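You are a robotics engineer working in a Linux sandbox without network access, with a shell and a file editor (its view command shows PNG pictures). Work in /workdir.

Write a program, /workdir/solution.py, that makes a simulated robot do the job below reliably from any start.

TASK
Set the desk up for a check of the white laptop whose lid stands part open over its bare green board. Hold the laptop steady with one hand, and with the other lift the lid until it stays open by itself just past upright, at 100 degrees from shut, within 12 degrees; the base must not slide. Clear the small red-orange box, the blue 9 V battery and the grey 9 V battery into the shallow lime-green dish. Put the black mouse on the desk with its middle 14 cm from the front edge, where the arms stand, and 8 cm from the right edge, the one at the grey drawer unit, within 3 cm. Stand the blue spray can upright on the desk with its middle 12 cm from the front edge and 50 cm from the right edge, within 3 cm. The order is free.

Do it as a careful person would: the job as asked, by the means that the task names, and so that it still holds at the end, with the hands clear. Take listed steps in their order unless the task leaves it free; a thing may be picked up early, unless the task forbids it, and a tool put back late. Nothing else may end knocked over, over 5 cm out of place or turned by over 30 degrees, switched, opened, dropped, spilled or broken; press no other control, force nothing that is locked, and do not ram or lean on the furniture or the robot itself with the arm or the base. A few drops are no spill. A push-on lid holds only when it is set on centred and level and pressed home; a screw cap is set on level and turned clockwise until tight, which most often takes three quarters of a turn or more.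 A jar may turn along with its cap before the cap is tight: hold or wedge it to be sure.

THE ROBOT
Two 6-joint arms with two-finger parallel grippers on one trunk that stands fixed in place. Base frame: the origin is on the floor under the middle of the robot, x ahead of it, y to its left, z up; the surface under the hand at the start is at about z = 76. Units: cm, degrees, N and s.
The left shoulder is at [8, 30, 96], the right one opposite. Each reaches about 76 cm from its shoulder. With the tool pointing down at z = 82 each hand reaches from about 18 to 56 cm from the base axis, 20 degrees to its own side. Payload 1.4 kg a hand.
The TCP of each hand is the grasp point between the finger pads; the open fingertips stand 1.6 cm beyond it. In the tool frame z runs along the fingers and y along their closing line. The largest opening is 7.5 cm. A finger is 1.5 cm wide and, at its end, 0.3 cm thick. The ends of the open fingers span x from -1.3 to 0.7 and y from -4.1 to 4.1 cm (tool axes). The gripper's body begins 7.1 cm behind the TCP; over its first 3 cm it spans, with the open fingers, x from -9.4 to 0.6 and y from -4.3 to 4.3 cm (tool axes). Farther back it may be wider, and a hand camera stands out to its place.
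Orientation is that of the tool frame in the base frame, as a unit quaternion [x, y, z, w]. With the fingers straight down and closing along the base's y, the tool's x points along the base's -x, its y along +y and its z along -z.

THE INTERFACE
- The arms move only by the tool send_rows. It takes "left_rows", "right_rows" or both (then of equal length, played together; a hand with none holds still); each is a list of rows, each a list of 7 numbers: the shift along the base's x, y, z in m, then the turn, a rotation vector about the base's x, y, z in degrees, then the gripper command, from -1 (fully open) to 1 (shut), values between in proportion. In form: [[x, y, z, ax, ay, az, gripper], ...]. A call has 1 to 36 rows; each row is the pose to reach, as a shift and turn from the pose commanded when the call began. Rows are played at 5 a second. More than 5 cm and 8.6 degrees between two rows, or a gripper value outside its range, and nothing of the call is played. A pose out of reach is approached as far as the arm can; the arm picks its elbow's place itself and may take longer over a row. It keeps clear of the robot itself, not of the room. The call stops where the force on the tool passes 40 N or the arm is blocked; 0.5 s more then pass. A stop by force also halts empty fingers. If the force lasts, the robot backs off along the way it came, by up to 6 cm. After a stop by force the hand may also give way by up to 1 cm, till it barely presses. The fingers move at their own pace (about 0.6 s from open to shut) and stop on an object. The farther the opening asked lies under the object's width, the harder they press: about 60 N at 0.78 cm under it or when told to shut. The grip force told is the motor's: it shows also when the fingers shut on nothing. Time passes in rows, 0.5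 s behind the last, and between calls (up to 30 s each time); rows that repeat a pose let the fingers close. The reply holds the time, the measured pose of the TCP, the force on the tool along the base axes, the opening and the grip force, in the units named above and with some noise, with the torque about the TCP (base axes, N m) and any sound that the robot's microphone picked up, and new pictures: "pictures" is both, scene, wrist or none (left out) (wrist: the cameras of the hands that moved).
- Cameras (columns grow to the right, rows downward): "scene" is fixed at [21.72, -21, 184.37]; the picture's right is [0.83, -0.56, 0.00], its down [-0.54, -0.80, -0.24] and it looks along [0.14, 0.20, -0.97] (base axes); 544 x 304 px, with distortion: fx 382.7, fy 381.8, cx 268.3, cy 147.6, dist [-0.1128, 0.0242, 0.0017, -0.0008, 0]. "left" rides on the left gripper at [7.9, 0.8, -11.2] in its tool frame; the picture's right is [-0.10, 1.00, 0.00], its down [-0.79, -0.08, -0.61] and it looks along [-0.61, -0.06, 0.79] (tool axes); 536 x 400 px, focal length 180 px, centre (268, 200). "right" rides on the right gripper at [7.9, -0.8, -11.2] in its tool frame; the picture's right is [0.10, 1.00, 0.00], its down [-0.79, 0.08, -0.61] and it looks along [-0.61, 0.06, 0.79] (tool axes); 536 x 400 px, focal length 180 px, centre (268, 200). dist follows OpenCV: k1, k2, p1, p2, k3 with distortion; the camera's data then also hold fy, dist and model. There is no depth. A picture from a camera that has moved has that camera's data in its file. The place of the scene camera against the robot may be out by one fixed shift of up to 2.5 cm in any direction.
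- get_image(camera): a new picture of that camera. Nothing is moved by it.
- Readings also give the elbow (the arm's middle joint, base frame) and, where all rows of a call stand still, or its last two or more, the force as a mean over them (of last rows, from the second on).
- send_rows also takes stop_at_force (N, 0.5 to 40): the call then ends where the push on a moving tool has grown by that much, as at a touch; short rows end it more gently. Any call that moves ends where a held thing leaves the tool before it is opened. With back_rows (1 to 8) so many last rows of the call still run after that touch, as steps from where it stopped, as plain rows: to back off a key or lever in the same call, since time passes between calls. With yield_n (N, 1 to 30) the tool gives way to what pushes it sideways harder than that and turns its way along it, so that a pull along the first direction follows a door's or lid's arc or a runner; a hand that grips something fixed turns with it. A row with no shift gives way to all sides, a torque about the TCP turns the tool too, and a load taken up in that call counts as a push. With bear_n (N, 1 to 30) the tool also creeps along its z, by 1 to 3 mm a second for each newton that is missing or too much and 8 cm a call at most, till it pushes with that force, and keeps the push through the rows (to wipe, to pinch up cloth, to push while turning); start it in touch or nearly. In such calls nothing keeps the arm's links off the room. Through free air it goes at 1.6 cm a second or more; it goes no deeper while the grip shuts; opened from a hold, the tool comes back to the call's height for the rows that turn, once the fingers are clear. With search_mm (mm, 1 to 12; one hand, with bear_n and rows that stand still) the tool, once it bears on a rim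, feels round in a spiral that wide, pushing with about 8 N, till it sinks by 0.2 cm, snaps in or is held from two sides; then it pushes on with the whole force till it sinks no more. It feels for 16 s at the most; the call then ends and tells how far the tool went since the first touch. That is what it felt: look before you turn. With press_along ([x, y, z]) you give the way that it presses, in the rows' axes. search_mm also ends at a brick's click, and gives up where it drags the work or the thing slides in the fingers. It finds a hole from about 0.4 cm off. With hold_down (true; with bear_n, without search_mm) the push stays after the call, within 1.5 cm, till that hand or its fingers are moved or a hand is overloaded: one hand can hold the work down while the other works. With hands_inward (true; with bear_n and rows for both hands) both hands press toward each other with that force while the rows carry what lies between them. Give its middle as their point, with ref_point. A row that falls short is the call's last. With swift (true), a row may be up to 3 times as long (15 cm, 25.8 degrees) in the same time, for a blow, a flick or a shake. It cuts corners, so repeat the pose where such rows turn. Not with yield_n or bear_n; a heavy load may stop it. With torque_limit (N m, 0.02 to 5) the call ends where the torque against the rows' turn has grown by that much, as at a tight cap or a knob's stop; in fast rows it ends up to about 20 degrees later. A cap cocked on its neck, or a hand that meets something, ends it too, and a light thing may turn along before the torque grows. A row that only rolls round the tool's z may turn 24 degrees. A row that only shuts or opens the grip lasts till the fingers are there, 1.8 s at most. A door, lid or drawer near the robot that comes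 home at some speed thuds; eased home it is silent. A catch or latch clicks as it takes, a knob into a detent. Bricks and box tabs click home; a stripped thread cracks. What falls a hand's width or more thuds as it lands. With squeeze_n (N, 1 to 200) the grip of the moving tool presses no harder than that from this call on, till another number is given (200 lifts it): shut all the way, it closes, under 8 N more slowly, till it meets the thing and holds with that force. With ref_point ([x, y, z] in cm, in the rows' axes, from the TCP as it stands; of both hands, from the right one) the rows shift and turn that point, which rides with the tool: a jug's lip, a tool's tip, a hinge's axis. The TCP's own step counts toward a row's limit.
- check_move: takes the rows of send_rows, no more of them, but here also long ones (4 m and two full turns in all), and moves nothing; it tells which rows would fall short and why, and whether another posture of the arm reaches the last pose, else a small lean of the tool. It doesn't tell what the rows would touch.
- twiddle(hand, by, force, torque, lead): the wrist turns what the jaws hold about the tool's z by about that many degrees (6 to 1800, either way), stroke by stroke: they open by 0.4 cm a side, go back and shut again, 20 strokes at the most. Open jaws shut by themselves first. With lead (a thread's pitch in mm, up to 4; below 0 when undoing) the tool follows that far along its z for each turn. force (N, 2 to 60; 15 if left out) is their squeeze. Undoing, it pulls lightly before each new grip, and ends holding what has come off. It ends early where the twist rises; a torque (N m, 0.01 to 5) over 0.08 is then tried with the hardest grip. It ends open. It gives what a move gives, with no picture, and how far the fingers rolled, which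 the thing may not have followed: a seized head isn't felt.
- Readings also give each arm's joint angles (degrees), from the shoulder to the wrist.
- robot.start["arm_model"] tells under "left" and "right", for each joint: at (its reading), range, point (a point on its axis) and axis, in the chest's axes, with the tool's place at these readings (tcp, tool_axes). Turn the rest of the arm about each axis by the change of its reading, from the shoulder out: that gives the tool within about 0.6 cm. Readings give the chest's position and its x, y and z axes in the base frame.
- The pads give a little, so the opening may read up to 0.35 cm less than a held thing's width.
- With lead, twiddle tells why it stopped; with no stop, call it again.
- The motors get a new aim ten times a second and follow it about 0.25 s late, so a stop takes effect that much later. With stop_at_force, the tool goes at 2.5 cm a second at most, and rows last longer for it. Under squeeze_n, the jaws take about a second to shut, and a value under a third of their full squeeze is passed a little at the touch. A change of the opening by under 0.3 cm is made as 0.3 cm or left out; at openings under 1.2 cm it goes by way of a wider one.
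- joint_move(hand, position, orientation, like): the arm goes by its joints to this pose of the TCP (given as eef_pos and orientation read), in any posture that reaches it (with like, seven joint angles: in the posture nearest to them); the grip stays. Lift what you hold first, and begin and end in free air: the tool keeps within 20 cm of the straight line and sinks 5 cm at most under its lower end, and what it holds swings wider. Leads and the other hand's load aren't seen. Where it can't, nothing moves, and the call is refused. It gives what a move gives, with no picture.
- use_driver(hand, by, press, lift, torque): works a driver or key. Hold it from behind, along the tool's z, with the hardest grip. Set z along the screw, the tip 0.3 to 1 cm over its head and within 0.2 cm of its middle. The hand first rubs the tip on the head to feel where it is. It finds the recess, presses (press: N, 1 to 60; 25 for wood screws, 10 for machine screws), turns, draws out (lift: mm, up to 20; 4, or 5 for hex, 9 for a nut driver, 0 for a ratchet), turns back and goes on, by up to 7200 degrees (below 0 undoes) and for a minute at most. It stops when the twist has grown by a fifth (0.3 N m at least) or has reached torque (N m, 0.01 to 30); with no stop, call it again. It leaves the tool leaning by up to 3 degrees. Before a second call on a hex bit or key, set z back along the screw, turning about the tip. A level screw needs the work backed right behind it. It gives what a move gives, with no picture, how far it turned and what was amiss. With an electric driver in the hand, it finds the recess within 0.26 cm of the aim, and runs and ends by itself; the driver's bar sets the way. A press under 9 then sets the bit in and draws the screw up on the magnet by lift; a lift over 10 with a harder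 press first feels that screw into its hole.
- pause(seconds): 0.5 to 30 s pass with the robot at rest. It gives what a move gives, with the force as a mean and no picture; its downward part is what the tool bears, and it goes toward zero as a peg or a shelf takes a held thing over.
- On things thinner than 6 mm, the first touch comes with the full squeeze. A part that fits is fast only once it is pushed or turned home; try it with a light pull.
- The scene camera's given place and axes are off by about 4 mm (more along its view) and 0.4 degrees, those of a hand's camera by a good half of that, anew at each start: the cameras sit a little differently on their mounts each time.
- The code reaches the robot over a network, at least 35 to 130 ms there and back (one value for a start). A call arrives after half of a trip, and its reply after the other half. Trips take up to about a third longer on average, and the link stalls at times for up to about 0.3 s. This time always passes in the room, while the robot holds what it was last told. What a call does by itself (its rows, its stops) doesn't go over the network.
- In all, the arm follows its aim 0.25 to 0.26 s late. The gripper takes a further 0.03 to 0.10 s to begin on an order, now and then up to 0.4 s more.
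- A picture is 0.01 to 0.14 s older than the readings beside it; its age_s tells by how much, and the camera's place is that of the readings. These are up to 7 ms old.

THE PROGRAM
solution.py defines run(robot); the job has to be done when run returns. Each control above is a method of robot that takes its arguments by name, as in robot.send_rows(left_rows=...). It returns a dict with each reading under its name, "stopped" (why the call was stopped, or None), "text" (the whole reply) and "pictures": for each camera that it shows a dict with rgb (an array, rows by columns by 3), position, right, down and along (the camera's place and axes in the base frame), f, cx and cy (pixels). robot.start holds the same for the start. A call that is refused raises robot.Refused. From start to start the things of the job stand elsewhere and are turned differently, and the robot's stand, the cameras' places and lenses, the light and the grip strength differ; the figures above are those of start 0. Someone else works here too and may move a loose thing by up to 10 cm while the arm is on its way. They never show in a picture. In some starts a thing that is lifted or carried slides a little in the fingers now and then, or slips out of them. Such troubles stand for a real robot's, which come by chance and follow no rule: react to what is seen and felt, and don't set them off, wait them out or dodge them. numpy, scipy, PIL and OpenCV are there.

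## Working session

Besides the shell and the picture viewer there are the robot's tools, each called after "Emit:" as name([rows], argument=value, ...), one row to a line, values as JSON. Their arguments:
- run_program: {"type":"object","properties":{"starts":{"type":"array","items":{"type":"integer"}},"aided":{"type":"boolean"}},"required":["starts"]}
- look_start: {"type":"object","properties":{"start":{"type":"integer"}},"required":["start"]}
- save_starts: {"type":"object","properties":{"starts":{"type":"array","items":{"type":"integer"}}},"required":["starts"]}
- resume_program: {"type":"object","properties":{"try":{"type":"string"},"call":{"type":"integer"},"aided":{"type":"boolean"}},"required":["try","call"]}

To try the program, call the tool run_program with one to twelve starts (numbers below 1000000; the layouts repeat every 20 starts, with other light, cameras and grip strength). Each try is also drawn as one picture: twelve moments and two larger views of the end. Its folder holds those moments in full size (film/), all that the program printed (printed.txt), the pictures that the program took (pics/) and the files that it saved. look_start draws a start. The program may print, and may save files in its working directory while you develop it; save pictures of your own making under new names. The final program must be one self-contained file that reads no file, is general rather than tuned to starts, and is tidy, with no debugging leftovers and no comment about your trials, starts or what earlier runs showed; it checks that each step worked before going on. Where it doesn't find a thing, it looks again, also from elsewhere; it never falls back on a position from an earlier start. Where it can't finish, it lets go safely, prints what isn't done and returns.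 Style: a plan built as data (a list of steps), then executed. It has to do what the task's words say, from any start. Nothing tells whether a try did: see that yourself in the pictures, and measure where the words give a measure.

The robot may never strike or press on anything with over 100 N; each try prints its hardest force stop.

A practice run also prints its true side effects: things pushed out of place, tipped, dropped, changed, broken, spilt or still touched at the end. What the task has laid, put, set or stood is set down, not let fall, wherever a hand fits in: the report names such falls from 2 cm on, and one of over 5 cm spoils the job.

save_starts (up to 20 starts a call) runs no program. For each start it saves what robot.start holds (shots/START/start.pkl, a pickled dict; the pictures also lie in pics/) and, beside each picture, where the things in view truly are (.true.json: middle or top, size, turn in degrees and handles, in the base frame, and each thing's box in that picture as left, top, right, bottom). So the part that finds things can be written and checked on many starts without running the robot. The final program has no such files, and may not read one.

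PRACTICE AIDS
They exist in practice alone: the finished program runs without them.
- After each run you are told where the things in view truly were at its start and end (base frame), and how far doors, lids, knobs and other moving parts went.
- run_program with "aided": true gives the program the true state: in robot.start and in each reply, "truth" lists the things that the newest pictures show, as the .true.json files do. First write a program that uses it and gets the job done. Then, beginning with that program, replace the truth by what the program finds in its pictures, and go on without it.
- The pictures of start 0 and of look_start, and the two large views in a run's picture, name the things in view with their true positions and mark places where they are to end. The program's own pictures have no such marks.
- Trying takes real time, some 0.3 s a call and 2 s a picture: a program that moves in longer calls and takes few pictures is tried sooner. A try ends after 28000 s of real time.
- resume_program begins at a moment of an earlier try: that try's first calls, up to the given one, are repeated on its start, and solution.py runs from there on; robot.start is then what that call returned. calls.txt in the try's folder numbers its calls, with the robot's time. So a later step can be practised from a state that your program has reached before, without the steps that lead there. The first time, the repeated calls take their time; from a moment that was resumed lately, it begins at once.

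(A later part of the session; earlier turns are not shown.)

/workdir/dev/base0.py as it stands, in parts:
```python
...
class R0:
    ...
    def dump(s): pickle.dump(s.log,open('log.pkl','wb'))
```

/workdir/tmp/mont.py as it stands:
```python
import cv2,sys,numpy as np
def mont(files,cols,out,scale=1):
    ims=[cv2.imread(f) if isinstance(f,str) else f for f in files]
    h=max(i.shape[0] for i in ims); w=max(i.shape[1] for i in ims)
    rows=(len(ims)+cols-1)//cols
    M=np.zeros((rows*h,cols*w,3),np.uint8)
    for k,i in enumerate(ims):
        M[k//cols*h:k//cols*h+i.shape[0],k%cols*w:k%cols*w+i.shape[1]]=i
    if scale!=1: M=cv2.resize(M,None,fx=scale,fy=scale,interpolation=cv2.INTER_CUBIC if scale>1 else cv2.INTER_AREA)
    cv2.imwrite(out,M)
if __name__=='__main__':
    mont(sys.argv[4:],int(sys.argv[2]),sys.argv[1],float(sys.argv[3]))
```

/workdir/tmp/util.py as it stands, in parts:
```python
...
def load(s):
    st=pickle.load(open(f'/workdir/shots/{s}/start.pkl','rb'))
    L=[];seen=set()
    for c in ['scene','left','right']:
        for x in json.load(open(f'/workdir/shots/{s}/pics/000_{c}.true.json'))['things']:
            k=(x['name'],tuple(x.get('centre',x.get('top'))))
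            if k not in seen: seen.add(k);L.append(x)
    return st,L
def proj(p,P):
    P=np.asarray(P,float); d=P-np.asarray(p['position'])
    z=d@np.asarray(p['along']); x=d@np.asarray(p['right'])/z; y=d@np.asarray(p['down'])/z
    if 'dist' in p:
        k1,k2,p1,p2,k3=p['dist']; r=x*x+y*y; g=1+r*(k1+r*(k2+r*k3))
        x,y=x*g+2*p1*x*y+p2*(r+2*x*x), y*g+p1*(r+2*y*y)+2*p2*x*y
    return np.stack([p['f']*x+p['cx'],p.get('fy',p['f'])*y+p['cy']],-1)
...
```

View /workdir/runs/002_start0/film.png

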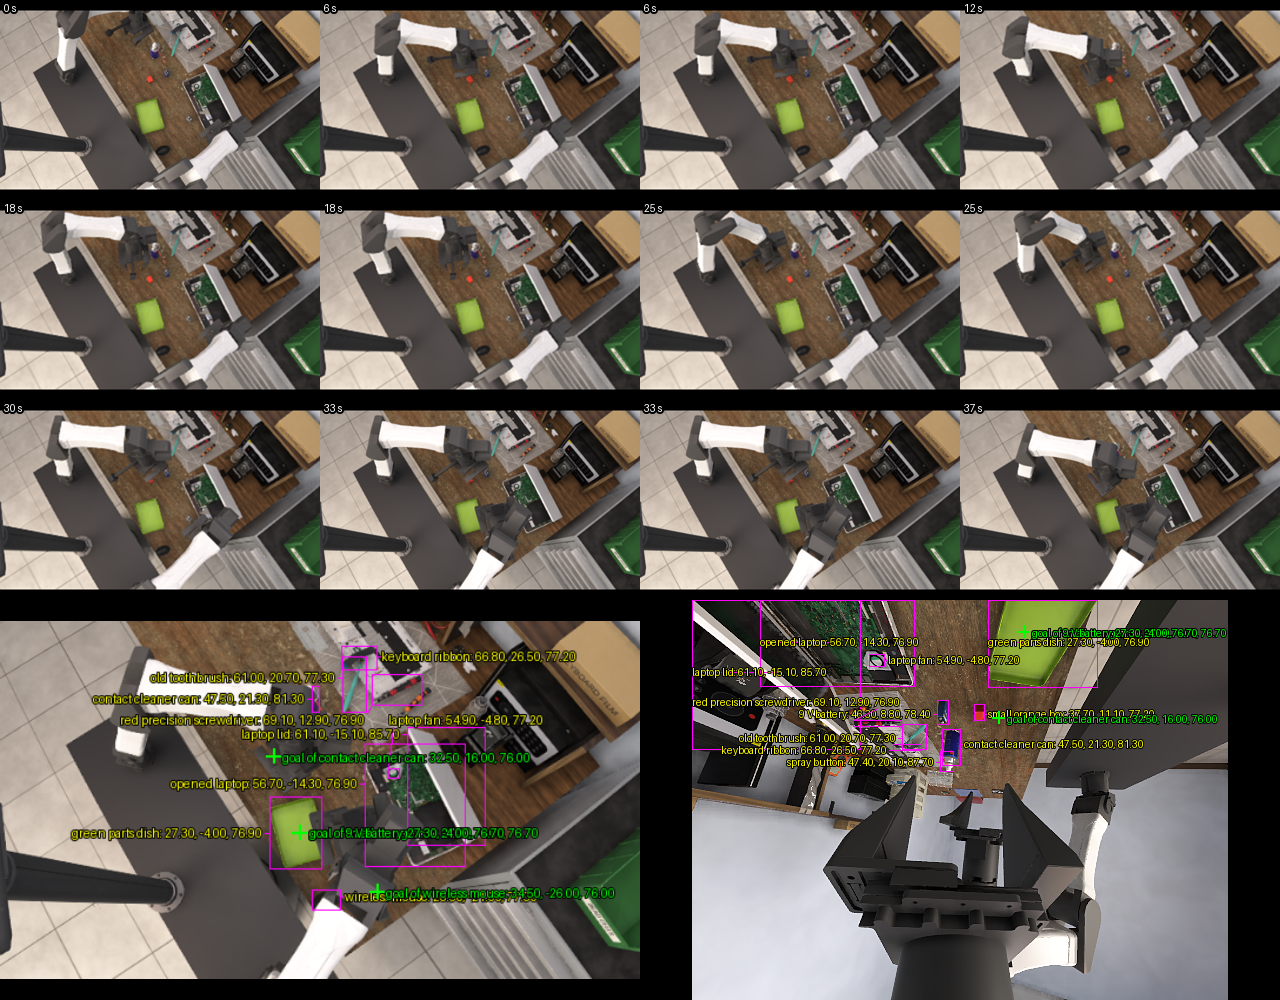

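```bash
cd /workdir; P=runs/002_start0/pics; python3 tmp/mont.py tmp/a.png 3 1 $P/006_left.png $P/008_left.png $P/009_left.png $P/011_left.png $P/014_left.png $P/018_left.png $P/020_left.png $P/024_right.png $P/026_right.png
python3 - <<'E'
import pickle
L=pickle.load(open('/workdir/runs/002_start0/log.pkl','rb'))
for tag,r in L[5:7]:
    print(tag,list(r['pictures']), str(r['truth'])[:900])
E
```

```text
b3 ['left'] [{'name': 'opened laptop', 'centre': [56.7, -14.3, 76.9], 'size': [27.9, 18.6, 1.8], 'yaw': -100.0, 'tilt': 0, 'foot_top_z': [76.0, 77.8]}, {'name': 'laptop lid', 'centre': [61.1, -15.1, 85.7], 'handles': [[56.1, -14.1, 92.9]], 'moves': 'turns', 'axis': [0.18, 0.98, 0.0], 'pivot': [68.4, -2.2, 78.2], 'now': 55.0, 'shut_open': [0.0, 130.0]}, {'name': 'wireless mouse', 'centre': [23.6, -21.0, 77.5], 'size': [4.6, 7.0, 3.0], 'yaw': -104.0, 'tilt': 0, 'foot_top_z': [76.0, 79.0]}, {'name': 'bare desk edge', 'top': [32.5, 36.0, 76.0], 'size': [132.0, 24.0], 'yaw': -90.0}, {'name': 'small orange box', 'centre': [37.7, 11.1, 77.2], 'size': [2.4, 3.0, 2.4], 'yaw': 172.0, 'tilt': 0, 'foot_top_z': [76.0, 78.4]}, {'name': 'green parts dish', 'centre': [27.3, -4.0, 76.9], 'size': [15.0, 11.0, 1.8], 'yaw': 72.0, 'tilt': 0, 'foot_top_z': [76.0, 77.8]}, {'name': '9 V battery', 'centre': [46.3, 8.8, 78.4
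c ['left'] [{'name': 'opened laptop', 'centre': [56.7, -14.3, 76.9], 'size': [27.9, 18.6, 1.8], 'yaw': -100.0, 'tilt': 0, 'foot_top_z': [76.0, 77.8]}, {'name': 'laptop lid', 'centre': [61.1, -15.1, 85.7], 'handles': [[56.1, -14.1, 92.9]], 'moves': 'turns', 'axis': [0.18, 0.98, 0.0], 'pivot': [68.4, -2.2, 78.2], 'now': 55.0, 'shut_open': [0.0, 130.0]}, {'name': 'wireless mouse', 'centre': [23.6, -21.0, 77.5], 'size': [4.6, 7.0, 3.0], 'yaw': -104.0, 'tilt': 0, 'foot_top_z': [76.0, 79.0]}, {'name': 'bare desk edge', 'top': [32.5, 36.0, 76.0], 'size': [132.0, 24.0], 'yaw': -90.0}, {'name': 'small orange box', 'centre': [37.7, 11.1, 77.2], 'size': [2.4, 3.0, 2.4], 'yaw': 172.0, 'tilt': 0, 'foot_top_z': [76.0, 78.4]}, {'name': 'green parts dish', 'centre': [27.3, -4.0, 76.9], 'size': [15.0, 11.0, 1.8], 'yaw': 72.0, 'tilt': 0, 'foot_top_z': [76.0, 77.8]}, {'name': '9 V battery', 'centre': [46.3, 8.8, 78.4
```

View /workdir/tmp/a.png

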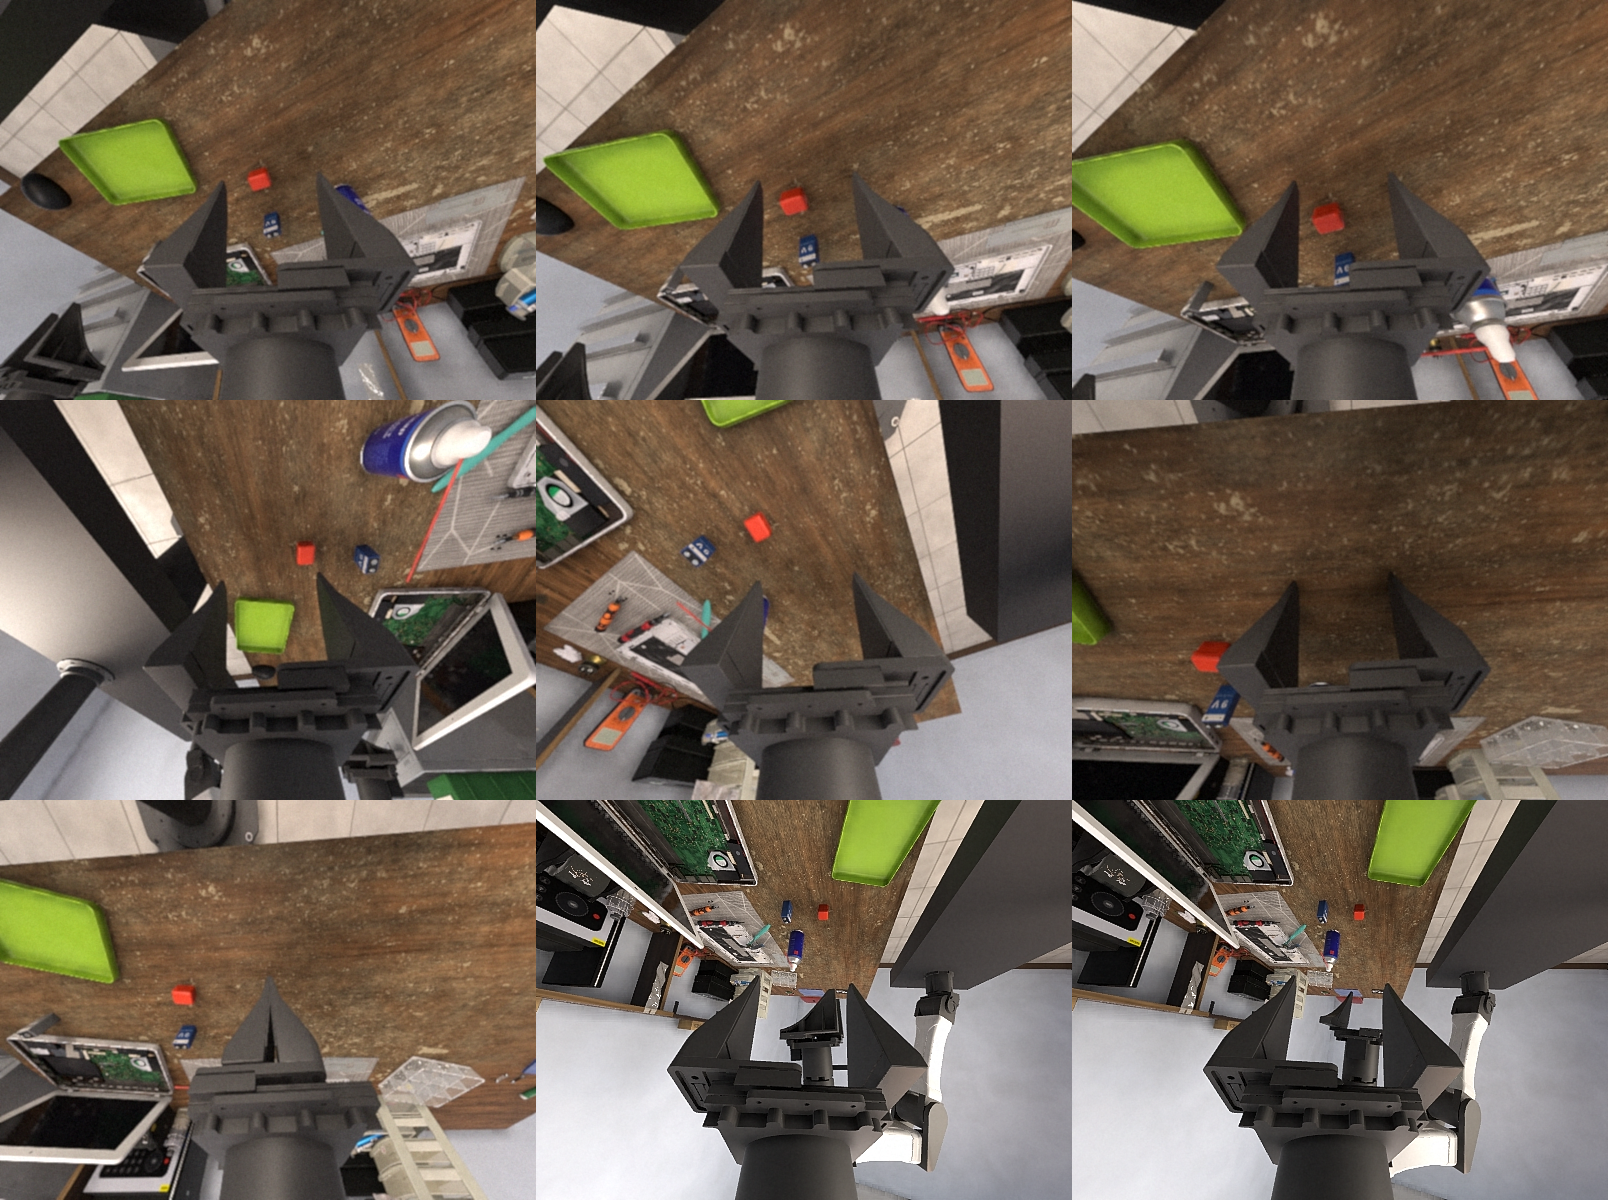

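```bash
cd /workdir; cat > tmp/zoom.py <<'E'
import cv2,numpy as np,sys
def zoom(f,x0,y0,x1,y1,s,gam=0.6,grid=20):
    im=cv2.imread(f) if isinstance(f,str) else f
    c=im[y0:y1,x0:x1]
    c=(255*(c/255.)**gam).astype(np.uint8)
    c=cv2.resize(c,None,fx=s,fy=s,interpolation=cv2.INTER_CUBIC)
    if grid:
      for x in range((x0+grid-1)//grid*grid,x1,grid):
        X=int((x-x0+.5)*s); cv2.line(c,(X,0),(X,8),(0,255,255)); cv2.putText(c,str(x),(X-10,20),0,.35,(0,255,255))
        for y in range((y0+grid-1)//grid*grid,y1,grid): cv2.circle(c,(X,int((y-y0+.5)*s)),1,(0,255,255),-1)
      for y in range((y0+grid-1)//grid*grid,y1,grid):
        Y=int((y-y0+.5)*s); cv2.putText(c,str(y),(0,Y+4),0,.35,(0,255,255))
    return c
E
python3 - <<'E'
import sys; sys.path.insert(0,'/workdir/tmp')
from zoom import *; from mont import mont
P='/workdir/runs/002_start0/pics/'
mont([zoom(P+'018_left.png',130,160,430,400,2.6),zoom(P+'020_left.png',130,160,430,400,2.6),zoom(P+'024_right.png',230,175,330,300,5),zoom(P+'026_right.png',230,175,330,300,5)],2,'/workdir/tmp/a.png')
E
```

```text
(no output)
```

View /workdir/tmp/a.png

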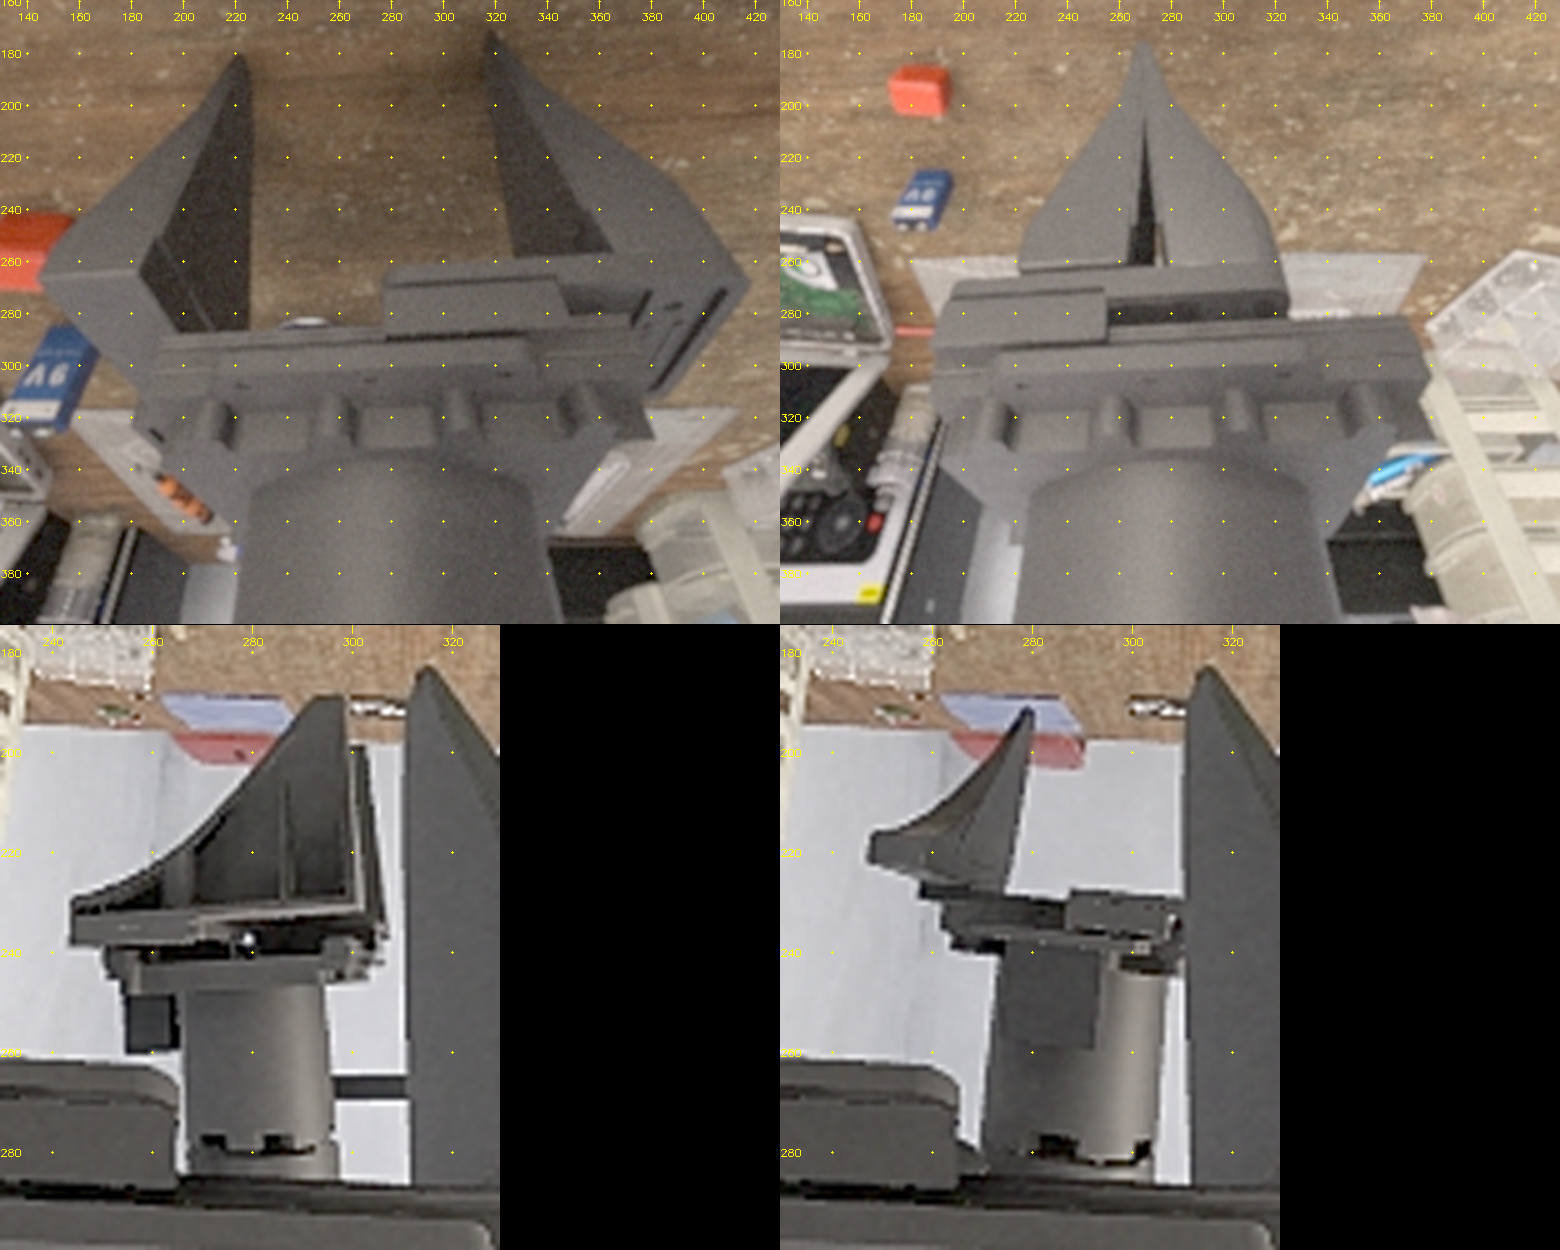

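```bash
cd /workdir; cat > tmp/truecam.py <<'E'
import sys; sys.path.insert(0,'/workdir/tmp')
from util import *
from scipy.optimize import least_squares
def corners(x):
    c=np.array(x['centre']);R=Rot.from_euler('z',x['yaw'],degrees=True).as_matrix()
    g=np.array([[i,j,k] for i in(-1,1) for j in(-1,1) for k in(-1,1)])*np.array(x['size'])/2
    return c+g@R.T
def moved(p,v):
    q=dict(p); R=Rot.from_rotvec(v[3:],degrees=True).as_matrix()
    q['position']=np.array(p['position'])+v[:3]
    for k in('right','down','along'): q[k]=R@np.array(p[k])
    return q
def truecam(s,c):
    st,_=load(s); p=st['pictures'][c]
    T=json.load(open(f'/workdir/shots/{s}/pics/000_{c}.true.json'))['things']
    T=[x for x in T if x['name'] in('opened laptop','small orange box','green parts dish','9 V battery','woven work mat','touchpad bracket') and 'box' in x]
    h,w=p['rgb'].shape[:2]
    def res(v,pr=True):
        q=moved(p,v); r=[]
        for x in T:
            uv=proj(q,corners(x)); b=np.r_[uv.min(0),uv.max(0)]+0.0
            bb=np.array(x['box'],float)
            ok=(bb>[1,1,1,1])&(bb<[w-2,h-2,w-2,h-2])
            r+=list((b-bb)[ok])
        return np.r_[r,v*0.05]
    o=least_squares(res,np.zeros(6),loss='soft_l1',f_scale=.7)
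    return o.x,res(o.x)[:-6]
if __name__=='__main__':
  for s in range(0,20,2):
    for c in('scene','left','right'):
        v,r=truecam(s,c); print(s,c,v,len(r),np.median(np.abs(r)).round(2),np.abs(r).max().round(1))
E
python3 tmp/truecam.py
```

```text
0 scene [-0.71 11.04  2.97 -5.88  0.18  0.68] 26 0.88 9.1
0 left [ 1.1   8.07  6.69 -2.64  8.23 -0.77] 22 3.6 56.8
0 right [-0.96 -0.67  0.59 -0.37 -1.59  2.77] 20 2.02 28.6
2 scene [-1.38  2.83  1.76 -1.98 -0.44  0.29] 28 0.36 9.7
2 left [-1.4  -3.13  2.27  5.44 -1.16  6.34] 22 3.69 63.0
2 right [ 1.34 -3.16  2.12  1.58  4.3  -1.89] 14 2.21 17.4
4 scene [-0.35  7.26  0.4  -2.09 -0.49 -0.1 ] 28 0.43 16.0
4 left [-4.7   3.19 -0.06  0.24 -6.3   1.22] 21 5.67 82.6
4 right [-0.87  0.22 -0.07 -2.1  -4.84  2.81] 21 1.47 28.8
6 scene [-3.45  6.09  2.31 -3.85 -2.4   0.98] 28 0.89 24.3
6 left [ 0.16  0.32 -0.81  1.56 -0.57 -3.09] 17 1.97 44.9
6 right [-1.29 -3.38  2.84  0.73  3.52  1.21] 21 1.52 33.3
8 scene [ 5.32 10.94  5.11 -6.63  3.02  0.71] 26 0.67 6.3
8 left [-0.23  1.14 -0.5  -1.32  0.15 -2.46] 21 2.17 42.7
8 right [ 0.23 -7.47  3.66  0.21  4.6   1.55] 17 3.9 70.3
10 scene [-6.56  8.9   2.89 -4.02 -3.27  0.18] 28 0.4 18.8
10 left [ 1.19  2.74  1.63  1.17  2.23 -0.77] 22 6.14 104.3
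10 right [-1.36  1.69 -0.42 -2.94 -4.21 -2.19] 13 1.56 21.7
12 scene [-6.31  4.8  -1.5  -2.98 -3.08  0.18] 24 0.64 3.2
12 left [-0.72  1.25  3.46 -0.37  3.13  2.36] 11 0.54 16.4
12 right [ 0.36 -0.51  1.69 -1.59  1.52  4.43] 18 1.56 9.9
14 scene [-1.18  3.15 -0.34 -1.33 -0.6   0.24] 28 0.46 17.6
14 left [-1.21 -0.52 -0.45  2.08 -2.97  0.49] 21 1.6 21.4
14 right [ 1.22 -1.02 -0.38  2.95  2.21 -1.49] 11 0.96 29.1
16 scene [ 1.31 -0.4  -0.38  0.07 -0.02 -0.  ] 28 0.32 17.5
16 left [-1.65  1.79  5.69  0.21  1.74  3.12] 22 6.16 36.2
16 right [ 0.76  0.03  2.53 -1.45  6.45 -1.46] 17 1.72 25.8
18 scene [ 3.16  3.74  1.57 -1.15  0.93  0.1 ] 28 0.34 9.4
18 left [-2.18  3.01  1.85 -0.18 -1.83  0.8 ] 21 5.96 45.2
18 right [-1.66  3.79 -1.72 -3.62 -3.78 -6.58] 9 1.29 16.7
```

```bash
cd /workdir; cat > tmp/reg.py <<'E'
import sys; sys.path.insert(0,'/workdir/tmp')
from util import *
from scipy.optimize import least_squares
RES=.25
xs=np.arange(10,70,RES); ys=np.arange(-36,60,RES)
G=np.stack([*np.meshgrid(xs,ys,indexing='ij'),np.full((len(xs),len(ys)),76.)],-1)
def moved(p,v,c):
    q=dict(p); R=Rot.from_rotvec(v[3:],degrees=True).as_matrix()
    q['position']=R@(np.array(p['position'])-c)+c+v[:3]
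    for k in('right','down','along'): q[k]=R@np.array(p[k])
    return q
def deskmask(p):
    im=cv2.GaussianBlur(p['rgb'].astype(np.float32),(0,0),1)+4
    l=np.log(im); rb=l[...,0]-l[...,2]; gb=l[...,1]-l[...,2]; rg=l[...,0]-l[...,1]
    return (rb>.25)&(rg>0.03)&(rg<.65)
def flat(p,blur):
    uv=proj(p,G).astype(np.float32)
    front=((G-p['position'])@p['along'])>2
    g=np.log(p['rgb'].astype(np.float32).mean(-1)+8)
    if blur: g=cv2.GaussianBlur(g,(0,0),blur)
    m=cv2.erode(deskmask(p).astype(np.uint8),np.ones((3,3)))
    o=cv2.remap(g,uv[...,0],uv[...,1],cv2.INTER_LINEAR)
    m=(cv2.remap(m,uv[...,0],uv[...,1],cv2.INTER_NEAREST)>0)&front
    w=m.astype(np.float32)
    def sm(s): return cv2.GaussianBlur(o*w,(0,0),s)/(cv2.GaussianBlur(w,(0,0),s)+1e-3)
    return (sm(1.0)-sm(5))*w,m
def register(hp,sp,tcp,verbose=False):
    S,sm=flat(sp,0); v=np.zeros(6); H=12
    for it,search in enumerate((20,6,3)):
        q=moved(hp,v,tcp); F,fm=flat(q,.7)
        A=[];B=[];C=[]
        for i in range(H+search,len(xs)-H-search,10):
            for j in range(H+search,len(ys)-H-search,10):
                if fm[i-H:i+H+1,j-H:j+H+1].mean()<.85: continue
                if np.linalg.norm(G[i,j]-q['position'])>42: continue
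                r=cv2.matchTemplate(S[i-H-search:i+H+1+search,j-H-search:j+H+1+search],F[i-H:i+H+1,j-H:j+H+1],cv2.TM_CCOEFF_NORMED)
                a,b=np.unravel_index(r.argmax(),r.shape)
                if r[a,b]<.45 or not(0<a<2*search and 0<b<2*search): continue
                da=(r[a-1,b]-r[a+1,b])/(2*(r[a-1,b]+r[a+1,b]-2*r[a,b])); db=(r[a,b-1]-r[a,b+1])/(2*(r[a,b-1]+r[a,b+1]-2*r[a,b]))
                A.append(proj(q,G[i,j])); B.append(G[i,j]+RES*np.array([a-search+da,b-search+db,0])); C.append(r[a,b])
        if len(A)<6: return v,0,0
        A=np.array(A);B=np.array(B)
        def res(v):
            q=moved(hp,v,tcp); d=q['along']+((A[:,:1]-q['cx'])*q['right']+(A[:,1:]-q['cy'])*q['down'])/q['f']
            P=q['position']+d*((76-q['position'][2])/d[:,2:])
            return np.r_[(P-B)[:,:2].ravel(),v*.02]
        for fs in((1,.3) if it==0 else(.15,)):
            v=least_squares(res,v,loss='cauchy',f_scale=fs).x
        e=np.linalg.norm(res(v)[:-6].reshape(-1,2),axis=1)
        if verbose: print(it,len(A),(e<.3).sum(),np.median(C),v)
    return v,(e<.3).sum(),len(e)
if __name__=='__main__':
    L=pickle.load(open('/workdir/runs/002_start0/log.pkl','rb'))
    sp=L[0][1]['pictures']['scene']
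    for tag,r in L[:-1]:
        for c,p in r.get('pictures',{}).items():
            if c=='scene': continue
            print(tag,c,r[c+'_eef_pos'],*register(p,sp,np.array(r[c+'_eef_pos'])),r[c+'_joint angles'])
    for s in range(20):
        st,_=load(s)
        print(s,*[x for c in('left','right') for x in register(st['pictures'][c],st['pictures']['scene'],np.array(st[c+'_eef_pos']))])
E
time python3 tmp/reg.py
```

```text
start right [39.7, -30.01, 88.41] [ 0.41 -0.17  0.14  0.12 -2.5   3.02] 57 63 [0.2, 26.8, 0.0, 93.3, 59.9, 90.5, -0.2]
start left [39.79, 30.1, 88.49] [ 1.07  0.    0.13 -0.46  0.91  2.38] 131 135 [-0.3, 26.7, 0.0, 93.2, 59.8, 89.6, -0.4]
a2 left [35.04, 25.03, 97.13] [ 0.88 -0.05  0.11 -0.12  0.66  2.37] 132 135 [9.8, 14.5, 0.0, 90.1, 75.3, 90.0, -0.3]
b3 left [33.02, 14.97, 89.91] [0.92 0.23 0.03 0.25 0.81 2.44] 119 122 [28.7, 19.9, 0.0, 99.7, 60.2, 90.1, 3.5]
c left [32.97, 15.08, 84.11] [0.95 0.07 0.07 0.16 0.53 2.15] 99 100 [28.5, 24.4, 0.0, 107.4, 48.0, 90.1, 3.6]
d left [33.11, 14.89, 81.0] [ 0.98  0.17 -0.04  0.37  0.95  2.3 ] 80 82 [28.7, 28.4, 0.0, 109.6, 42.0, 90.1, 3.7]
e left [32.67, 15.17, 89.08] [ 0.92  0.14 -0.03  0.27  0.66  2.33] 115 119 [28.6, 21.0, 0.0, 100.4, 60.0, 90.1, 3.7]
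f left [33.37, 14.83, 92.44] [ 0.65  0.61 -0.08  0.15  0.96  2.58] 79 81 [36.0, 13.5, 0.0, 102.1, 64.0, 89.6, -63.4]
g left [32.49, 15.09, 92.22] [0.78 0.06 0.02 0.36 0.73 2.11] 121 124 [28.8, 17.6, 0.0, 97.3, 64.9, 89.7, 2.7]
h left [33.21, 14.96, 91.7] [ 1.17  0.16 -0.02  0.41  1.03  2.12] 130 130 [20.9, 11.5, 0.0, 106.4, 62.7, 90.0, 80.9]
i left [32.91, 21.97, 92.14] [ 0.96 -0.08  0.13  0.    0.86  2.24] 152 156 [14.1, 12.4, 0.0, 104.2, 63.3, 89.7, 15.0]
j left [30.49, 24.76, 80.27] [ 1.08 -0.09  0.02 -0.18  0.83  2.31] 111 115 [10.2, 18.0, 0.0, 127.4, 33.8, 89.8, 10.0]
touch left [29.87, 25.1, 77.72] [ 1.14 -0.06 -0.03 -0.21  0.81  2.2 ] 88 88 [9.8, 22.4, 0.0, 129.3, 29.0, 89.9, 9.6]
k left [29.78, 25.11, 89.72] [ 1.05  0.01  0.1  -0.15  0.7   2.44] 154 156 [9.9, 7.2, 0.0, 116.3, 57.5, 90.0, 9.5]
l left [33.04, 8.14, 100.44] [ 0.9   0.29 -0.04  0.07  1.06  2.17] 90 90 [37.7, 16.6, 0.0, 78.9, 75.7, 96.4, 37.5]
m right [32.96, -25.27, 99.49] [-0.07 -0.28 -0.02  0.63 -3.37  2.94] 55 56 [8.7, 10.7, 0.0, 89.6, 80.5, 90.2, 8.5]
n right [33.14, -13.89, 104.47] [ 0.72  0.09  0.01 -1.03 -4.03  1.92] 10 10 [20.3, -8.5, 0.0, 102.2, 58.1, 60.3, -41.4]
0 [ 1.07  0.    0.13 -0.46  0.91  2.38] 131 135 [ 0.41 -0.17  0.14  0.12 -2.5   3.02] 57 63
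1 [-0.19  1.19  0.27  0.33 -4.07  0.04] 94 95 [0.57 0.93 0.   2.84 2.48 0.18] 50 55
2 [ 0.96  1.71 -0.22 -0.89 -0.41  1.84] 97 97 [ 0.25  1.81 -0.25 -1.51 -2.71 -2.83] 53 59
3 [-1.28 -1.73 -0.21 -1.59  1.91  3.26] 103 104 [-1.59 -1.84  0.21  0.95  3.35  2.4 ] 64 67
4 [-0.64 -1.5   0.05  2.01 -1.36 -0.88] 122 123 [-0.55 -1.44 -0.04 -1.35 -4.86  3.  ] 37 40
5 [ 0.66 -0.77 -0.34 -1.37  0.45  1.48] 68 71 [ 0.6  -0.59 -0.47 -0.98 -2.35 -3.29] 46 52
6 [-0.49  1.56 -0.38  1.66 -0.18 -3.01] 88 91 [-1.21  0.81  0.07  0.66  0.67  2.22] 72 72
7 [ 1.86  0.43  0.39  1.24  2.64 -2.51] 106 106 [ 2.1   0.29 -0.47  0.69 -3.09  0.27] 40 45
8 [ 0.12  1.69  0.03 -0.61  1.53 -2.42] 101 104 [ 0.07  0.92 -0.13 -1.19 -0.48  1.54] 68 75
9 [ 1.77 -0.51 -0.2   1.25 -5.3   1.63] 120 122 [ 1.61  0.1  -0.69  1.25 -3.37 -3.56] 43 44
10 [ 0.4  -1.58 -0.4   2.4  -0.71  1.42] 108 110 [ 0.31 -0.82 -0.4  -0.5  -2.59 -0.5 ] 48 56
11 [-0.72 -0.68  0.03 -0.97  3.46 -0.56] 115 116 [-0.55 -1.34  0.46 -0.77  4.81  2.22] 53 58
12 [ 0.86  0.83  0.12 -1.77  1.02  1.67] 88 92 [ 0.6   0.48  0.26 -0.34  1.06  4.07] 31 31
13 [ 1.04  0.78  0.14 -1.16 -3.88  1.78] 101 102 [ 1.78 -0.13  0.34  1.06  2.9  -3.65] 53 58
14 [ 0.01 -0.22  0.28  1.03 -1.66 -0.38] 84 85 [ 0.37 -0.39 -0.53  1.19 -1.71 -1.65] 48 48
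15 [ 0.09 -0.98  0.47  1.14  0.71 -3.51] 115 119 [ 1.03 -1.58  0.25 -0.51  2.27 -2.19] 61 64
16 [-1.4   1.23  0.49 -4.22  0.7   2.93] 108 111 [-1.08  0.1  -0.14 -0.77  4.01  0.04] 44 48
17 [-2.03 -0.8   0.12 -1.13  0.48 -1.07] 112 114 [-1.76 -0.91 -0.16  1.06 -1.14 -0.22] 45 53
18 [-1.34 -1.09  0.33 -0.51 -1.66  1.21] 111 112 [-1.31 -0.94 -0.32 -0.32 -0.05 -2.94] 45 46
19 [ 0.05 -0.31  0.53 -1.07  3.73  0.85] 100 101 [ 0.31 -0.63  0.19 -2.24  0.19 -0.09] 73 73
real	0m8.204s
user	0m7.561s
sys	0m0.800s
```

```bash
cd /workdir; cat > tmp/meas.py <<'E'
import sys; sys.path.insert(0,'/workdir/tmp')
from reg import *
from zoom import zoom
from mont import mont
L=pickle.load(open('/workdir/runs/002_start0/log.pkl','rb'))
sp=dict(L[0][1]['pictures']['scene']); sp['position']=sp['position']-np.array([.95,.1,0])
P={}
for tag,r in L[:-1]:
    for c,p in r.get('pictures',{}).items():
        if c=='scene': continue
        t=np.array(r[c+'_eef_pos']); v,_,_=register(p,sp,t); P[tag+c[0]]=moved(p,v,t)
pickle.dump((P,sp),open('/workdir/tmp/P0.pkl','wb'))
E
python3 tmp/meas.py; cat > tmp/meas2.py <<'E'
import sys; sys.path.insert(0,'/workdir/tmp')
from util import *
from zoom import zoom
from mont import mont
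P,sp=pickle.load(open('/workdir/tmp/P0.pkl','rb'))
def draw(p,box,s,lines):
    im=zoom(np.ascontiguousarray(p['rgb'][...,::-1]),*box,s,gam=.8)
    for l,col in lines:
        uv=(proj(p,l)-box[:2]+.5)*s
        cv2.polylines(im,[uv.round().astype(np.int32)],False,col,1,cv2.LINE_AA)
    return im
a=np.linspace(0,2*np.pi,40)
def ring(r,z): return np.c_[47.5+r*np.cos(a),21.3+r*np.sin(a),np.full(40,z)]
d=np.array([-.1,-1.2,0]);d/=np.linalg.norm(d)
can=[(ring(2.3,76),(0,255,0)),(ring(2.3,84.5),(0,255,0)),(ring(1.2,86.6),(0,255,255)),(ring(.7,88.7),(0,0,255)),(np.array([47.5,21.3,87.9])+np.outer([0,9],d),(255,0,255))]
plate=[(np.array([[x,y,z] for y in np.linspace(-40,40,30)]),c) for x,z,c in((15,86,(0,255,0)),(15,80,(0,255,255)))]
ims=[draw(P['fl'],[330,0,536,200],3.8,can),draw(P['dl'],[330,200,536,400],3.8,can),draw(P['fl'],[0,0,400,400],1.9,plate),draw(P['hl'],[136,0,536,400],1.9,plate)]
mont(ims,2,'/workdir/tmp/a.png')
E
python3 tmp/meas2.py
```

```text
(no output)
```

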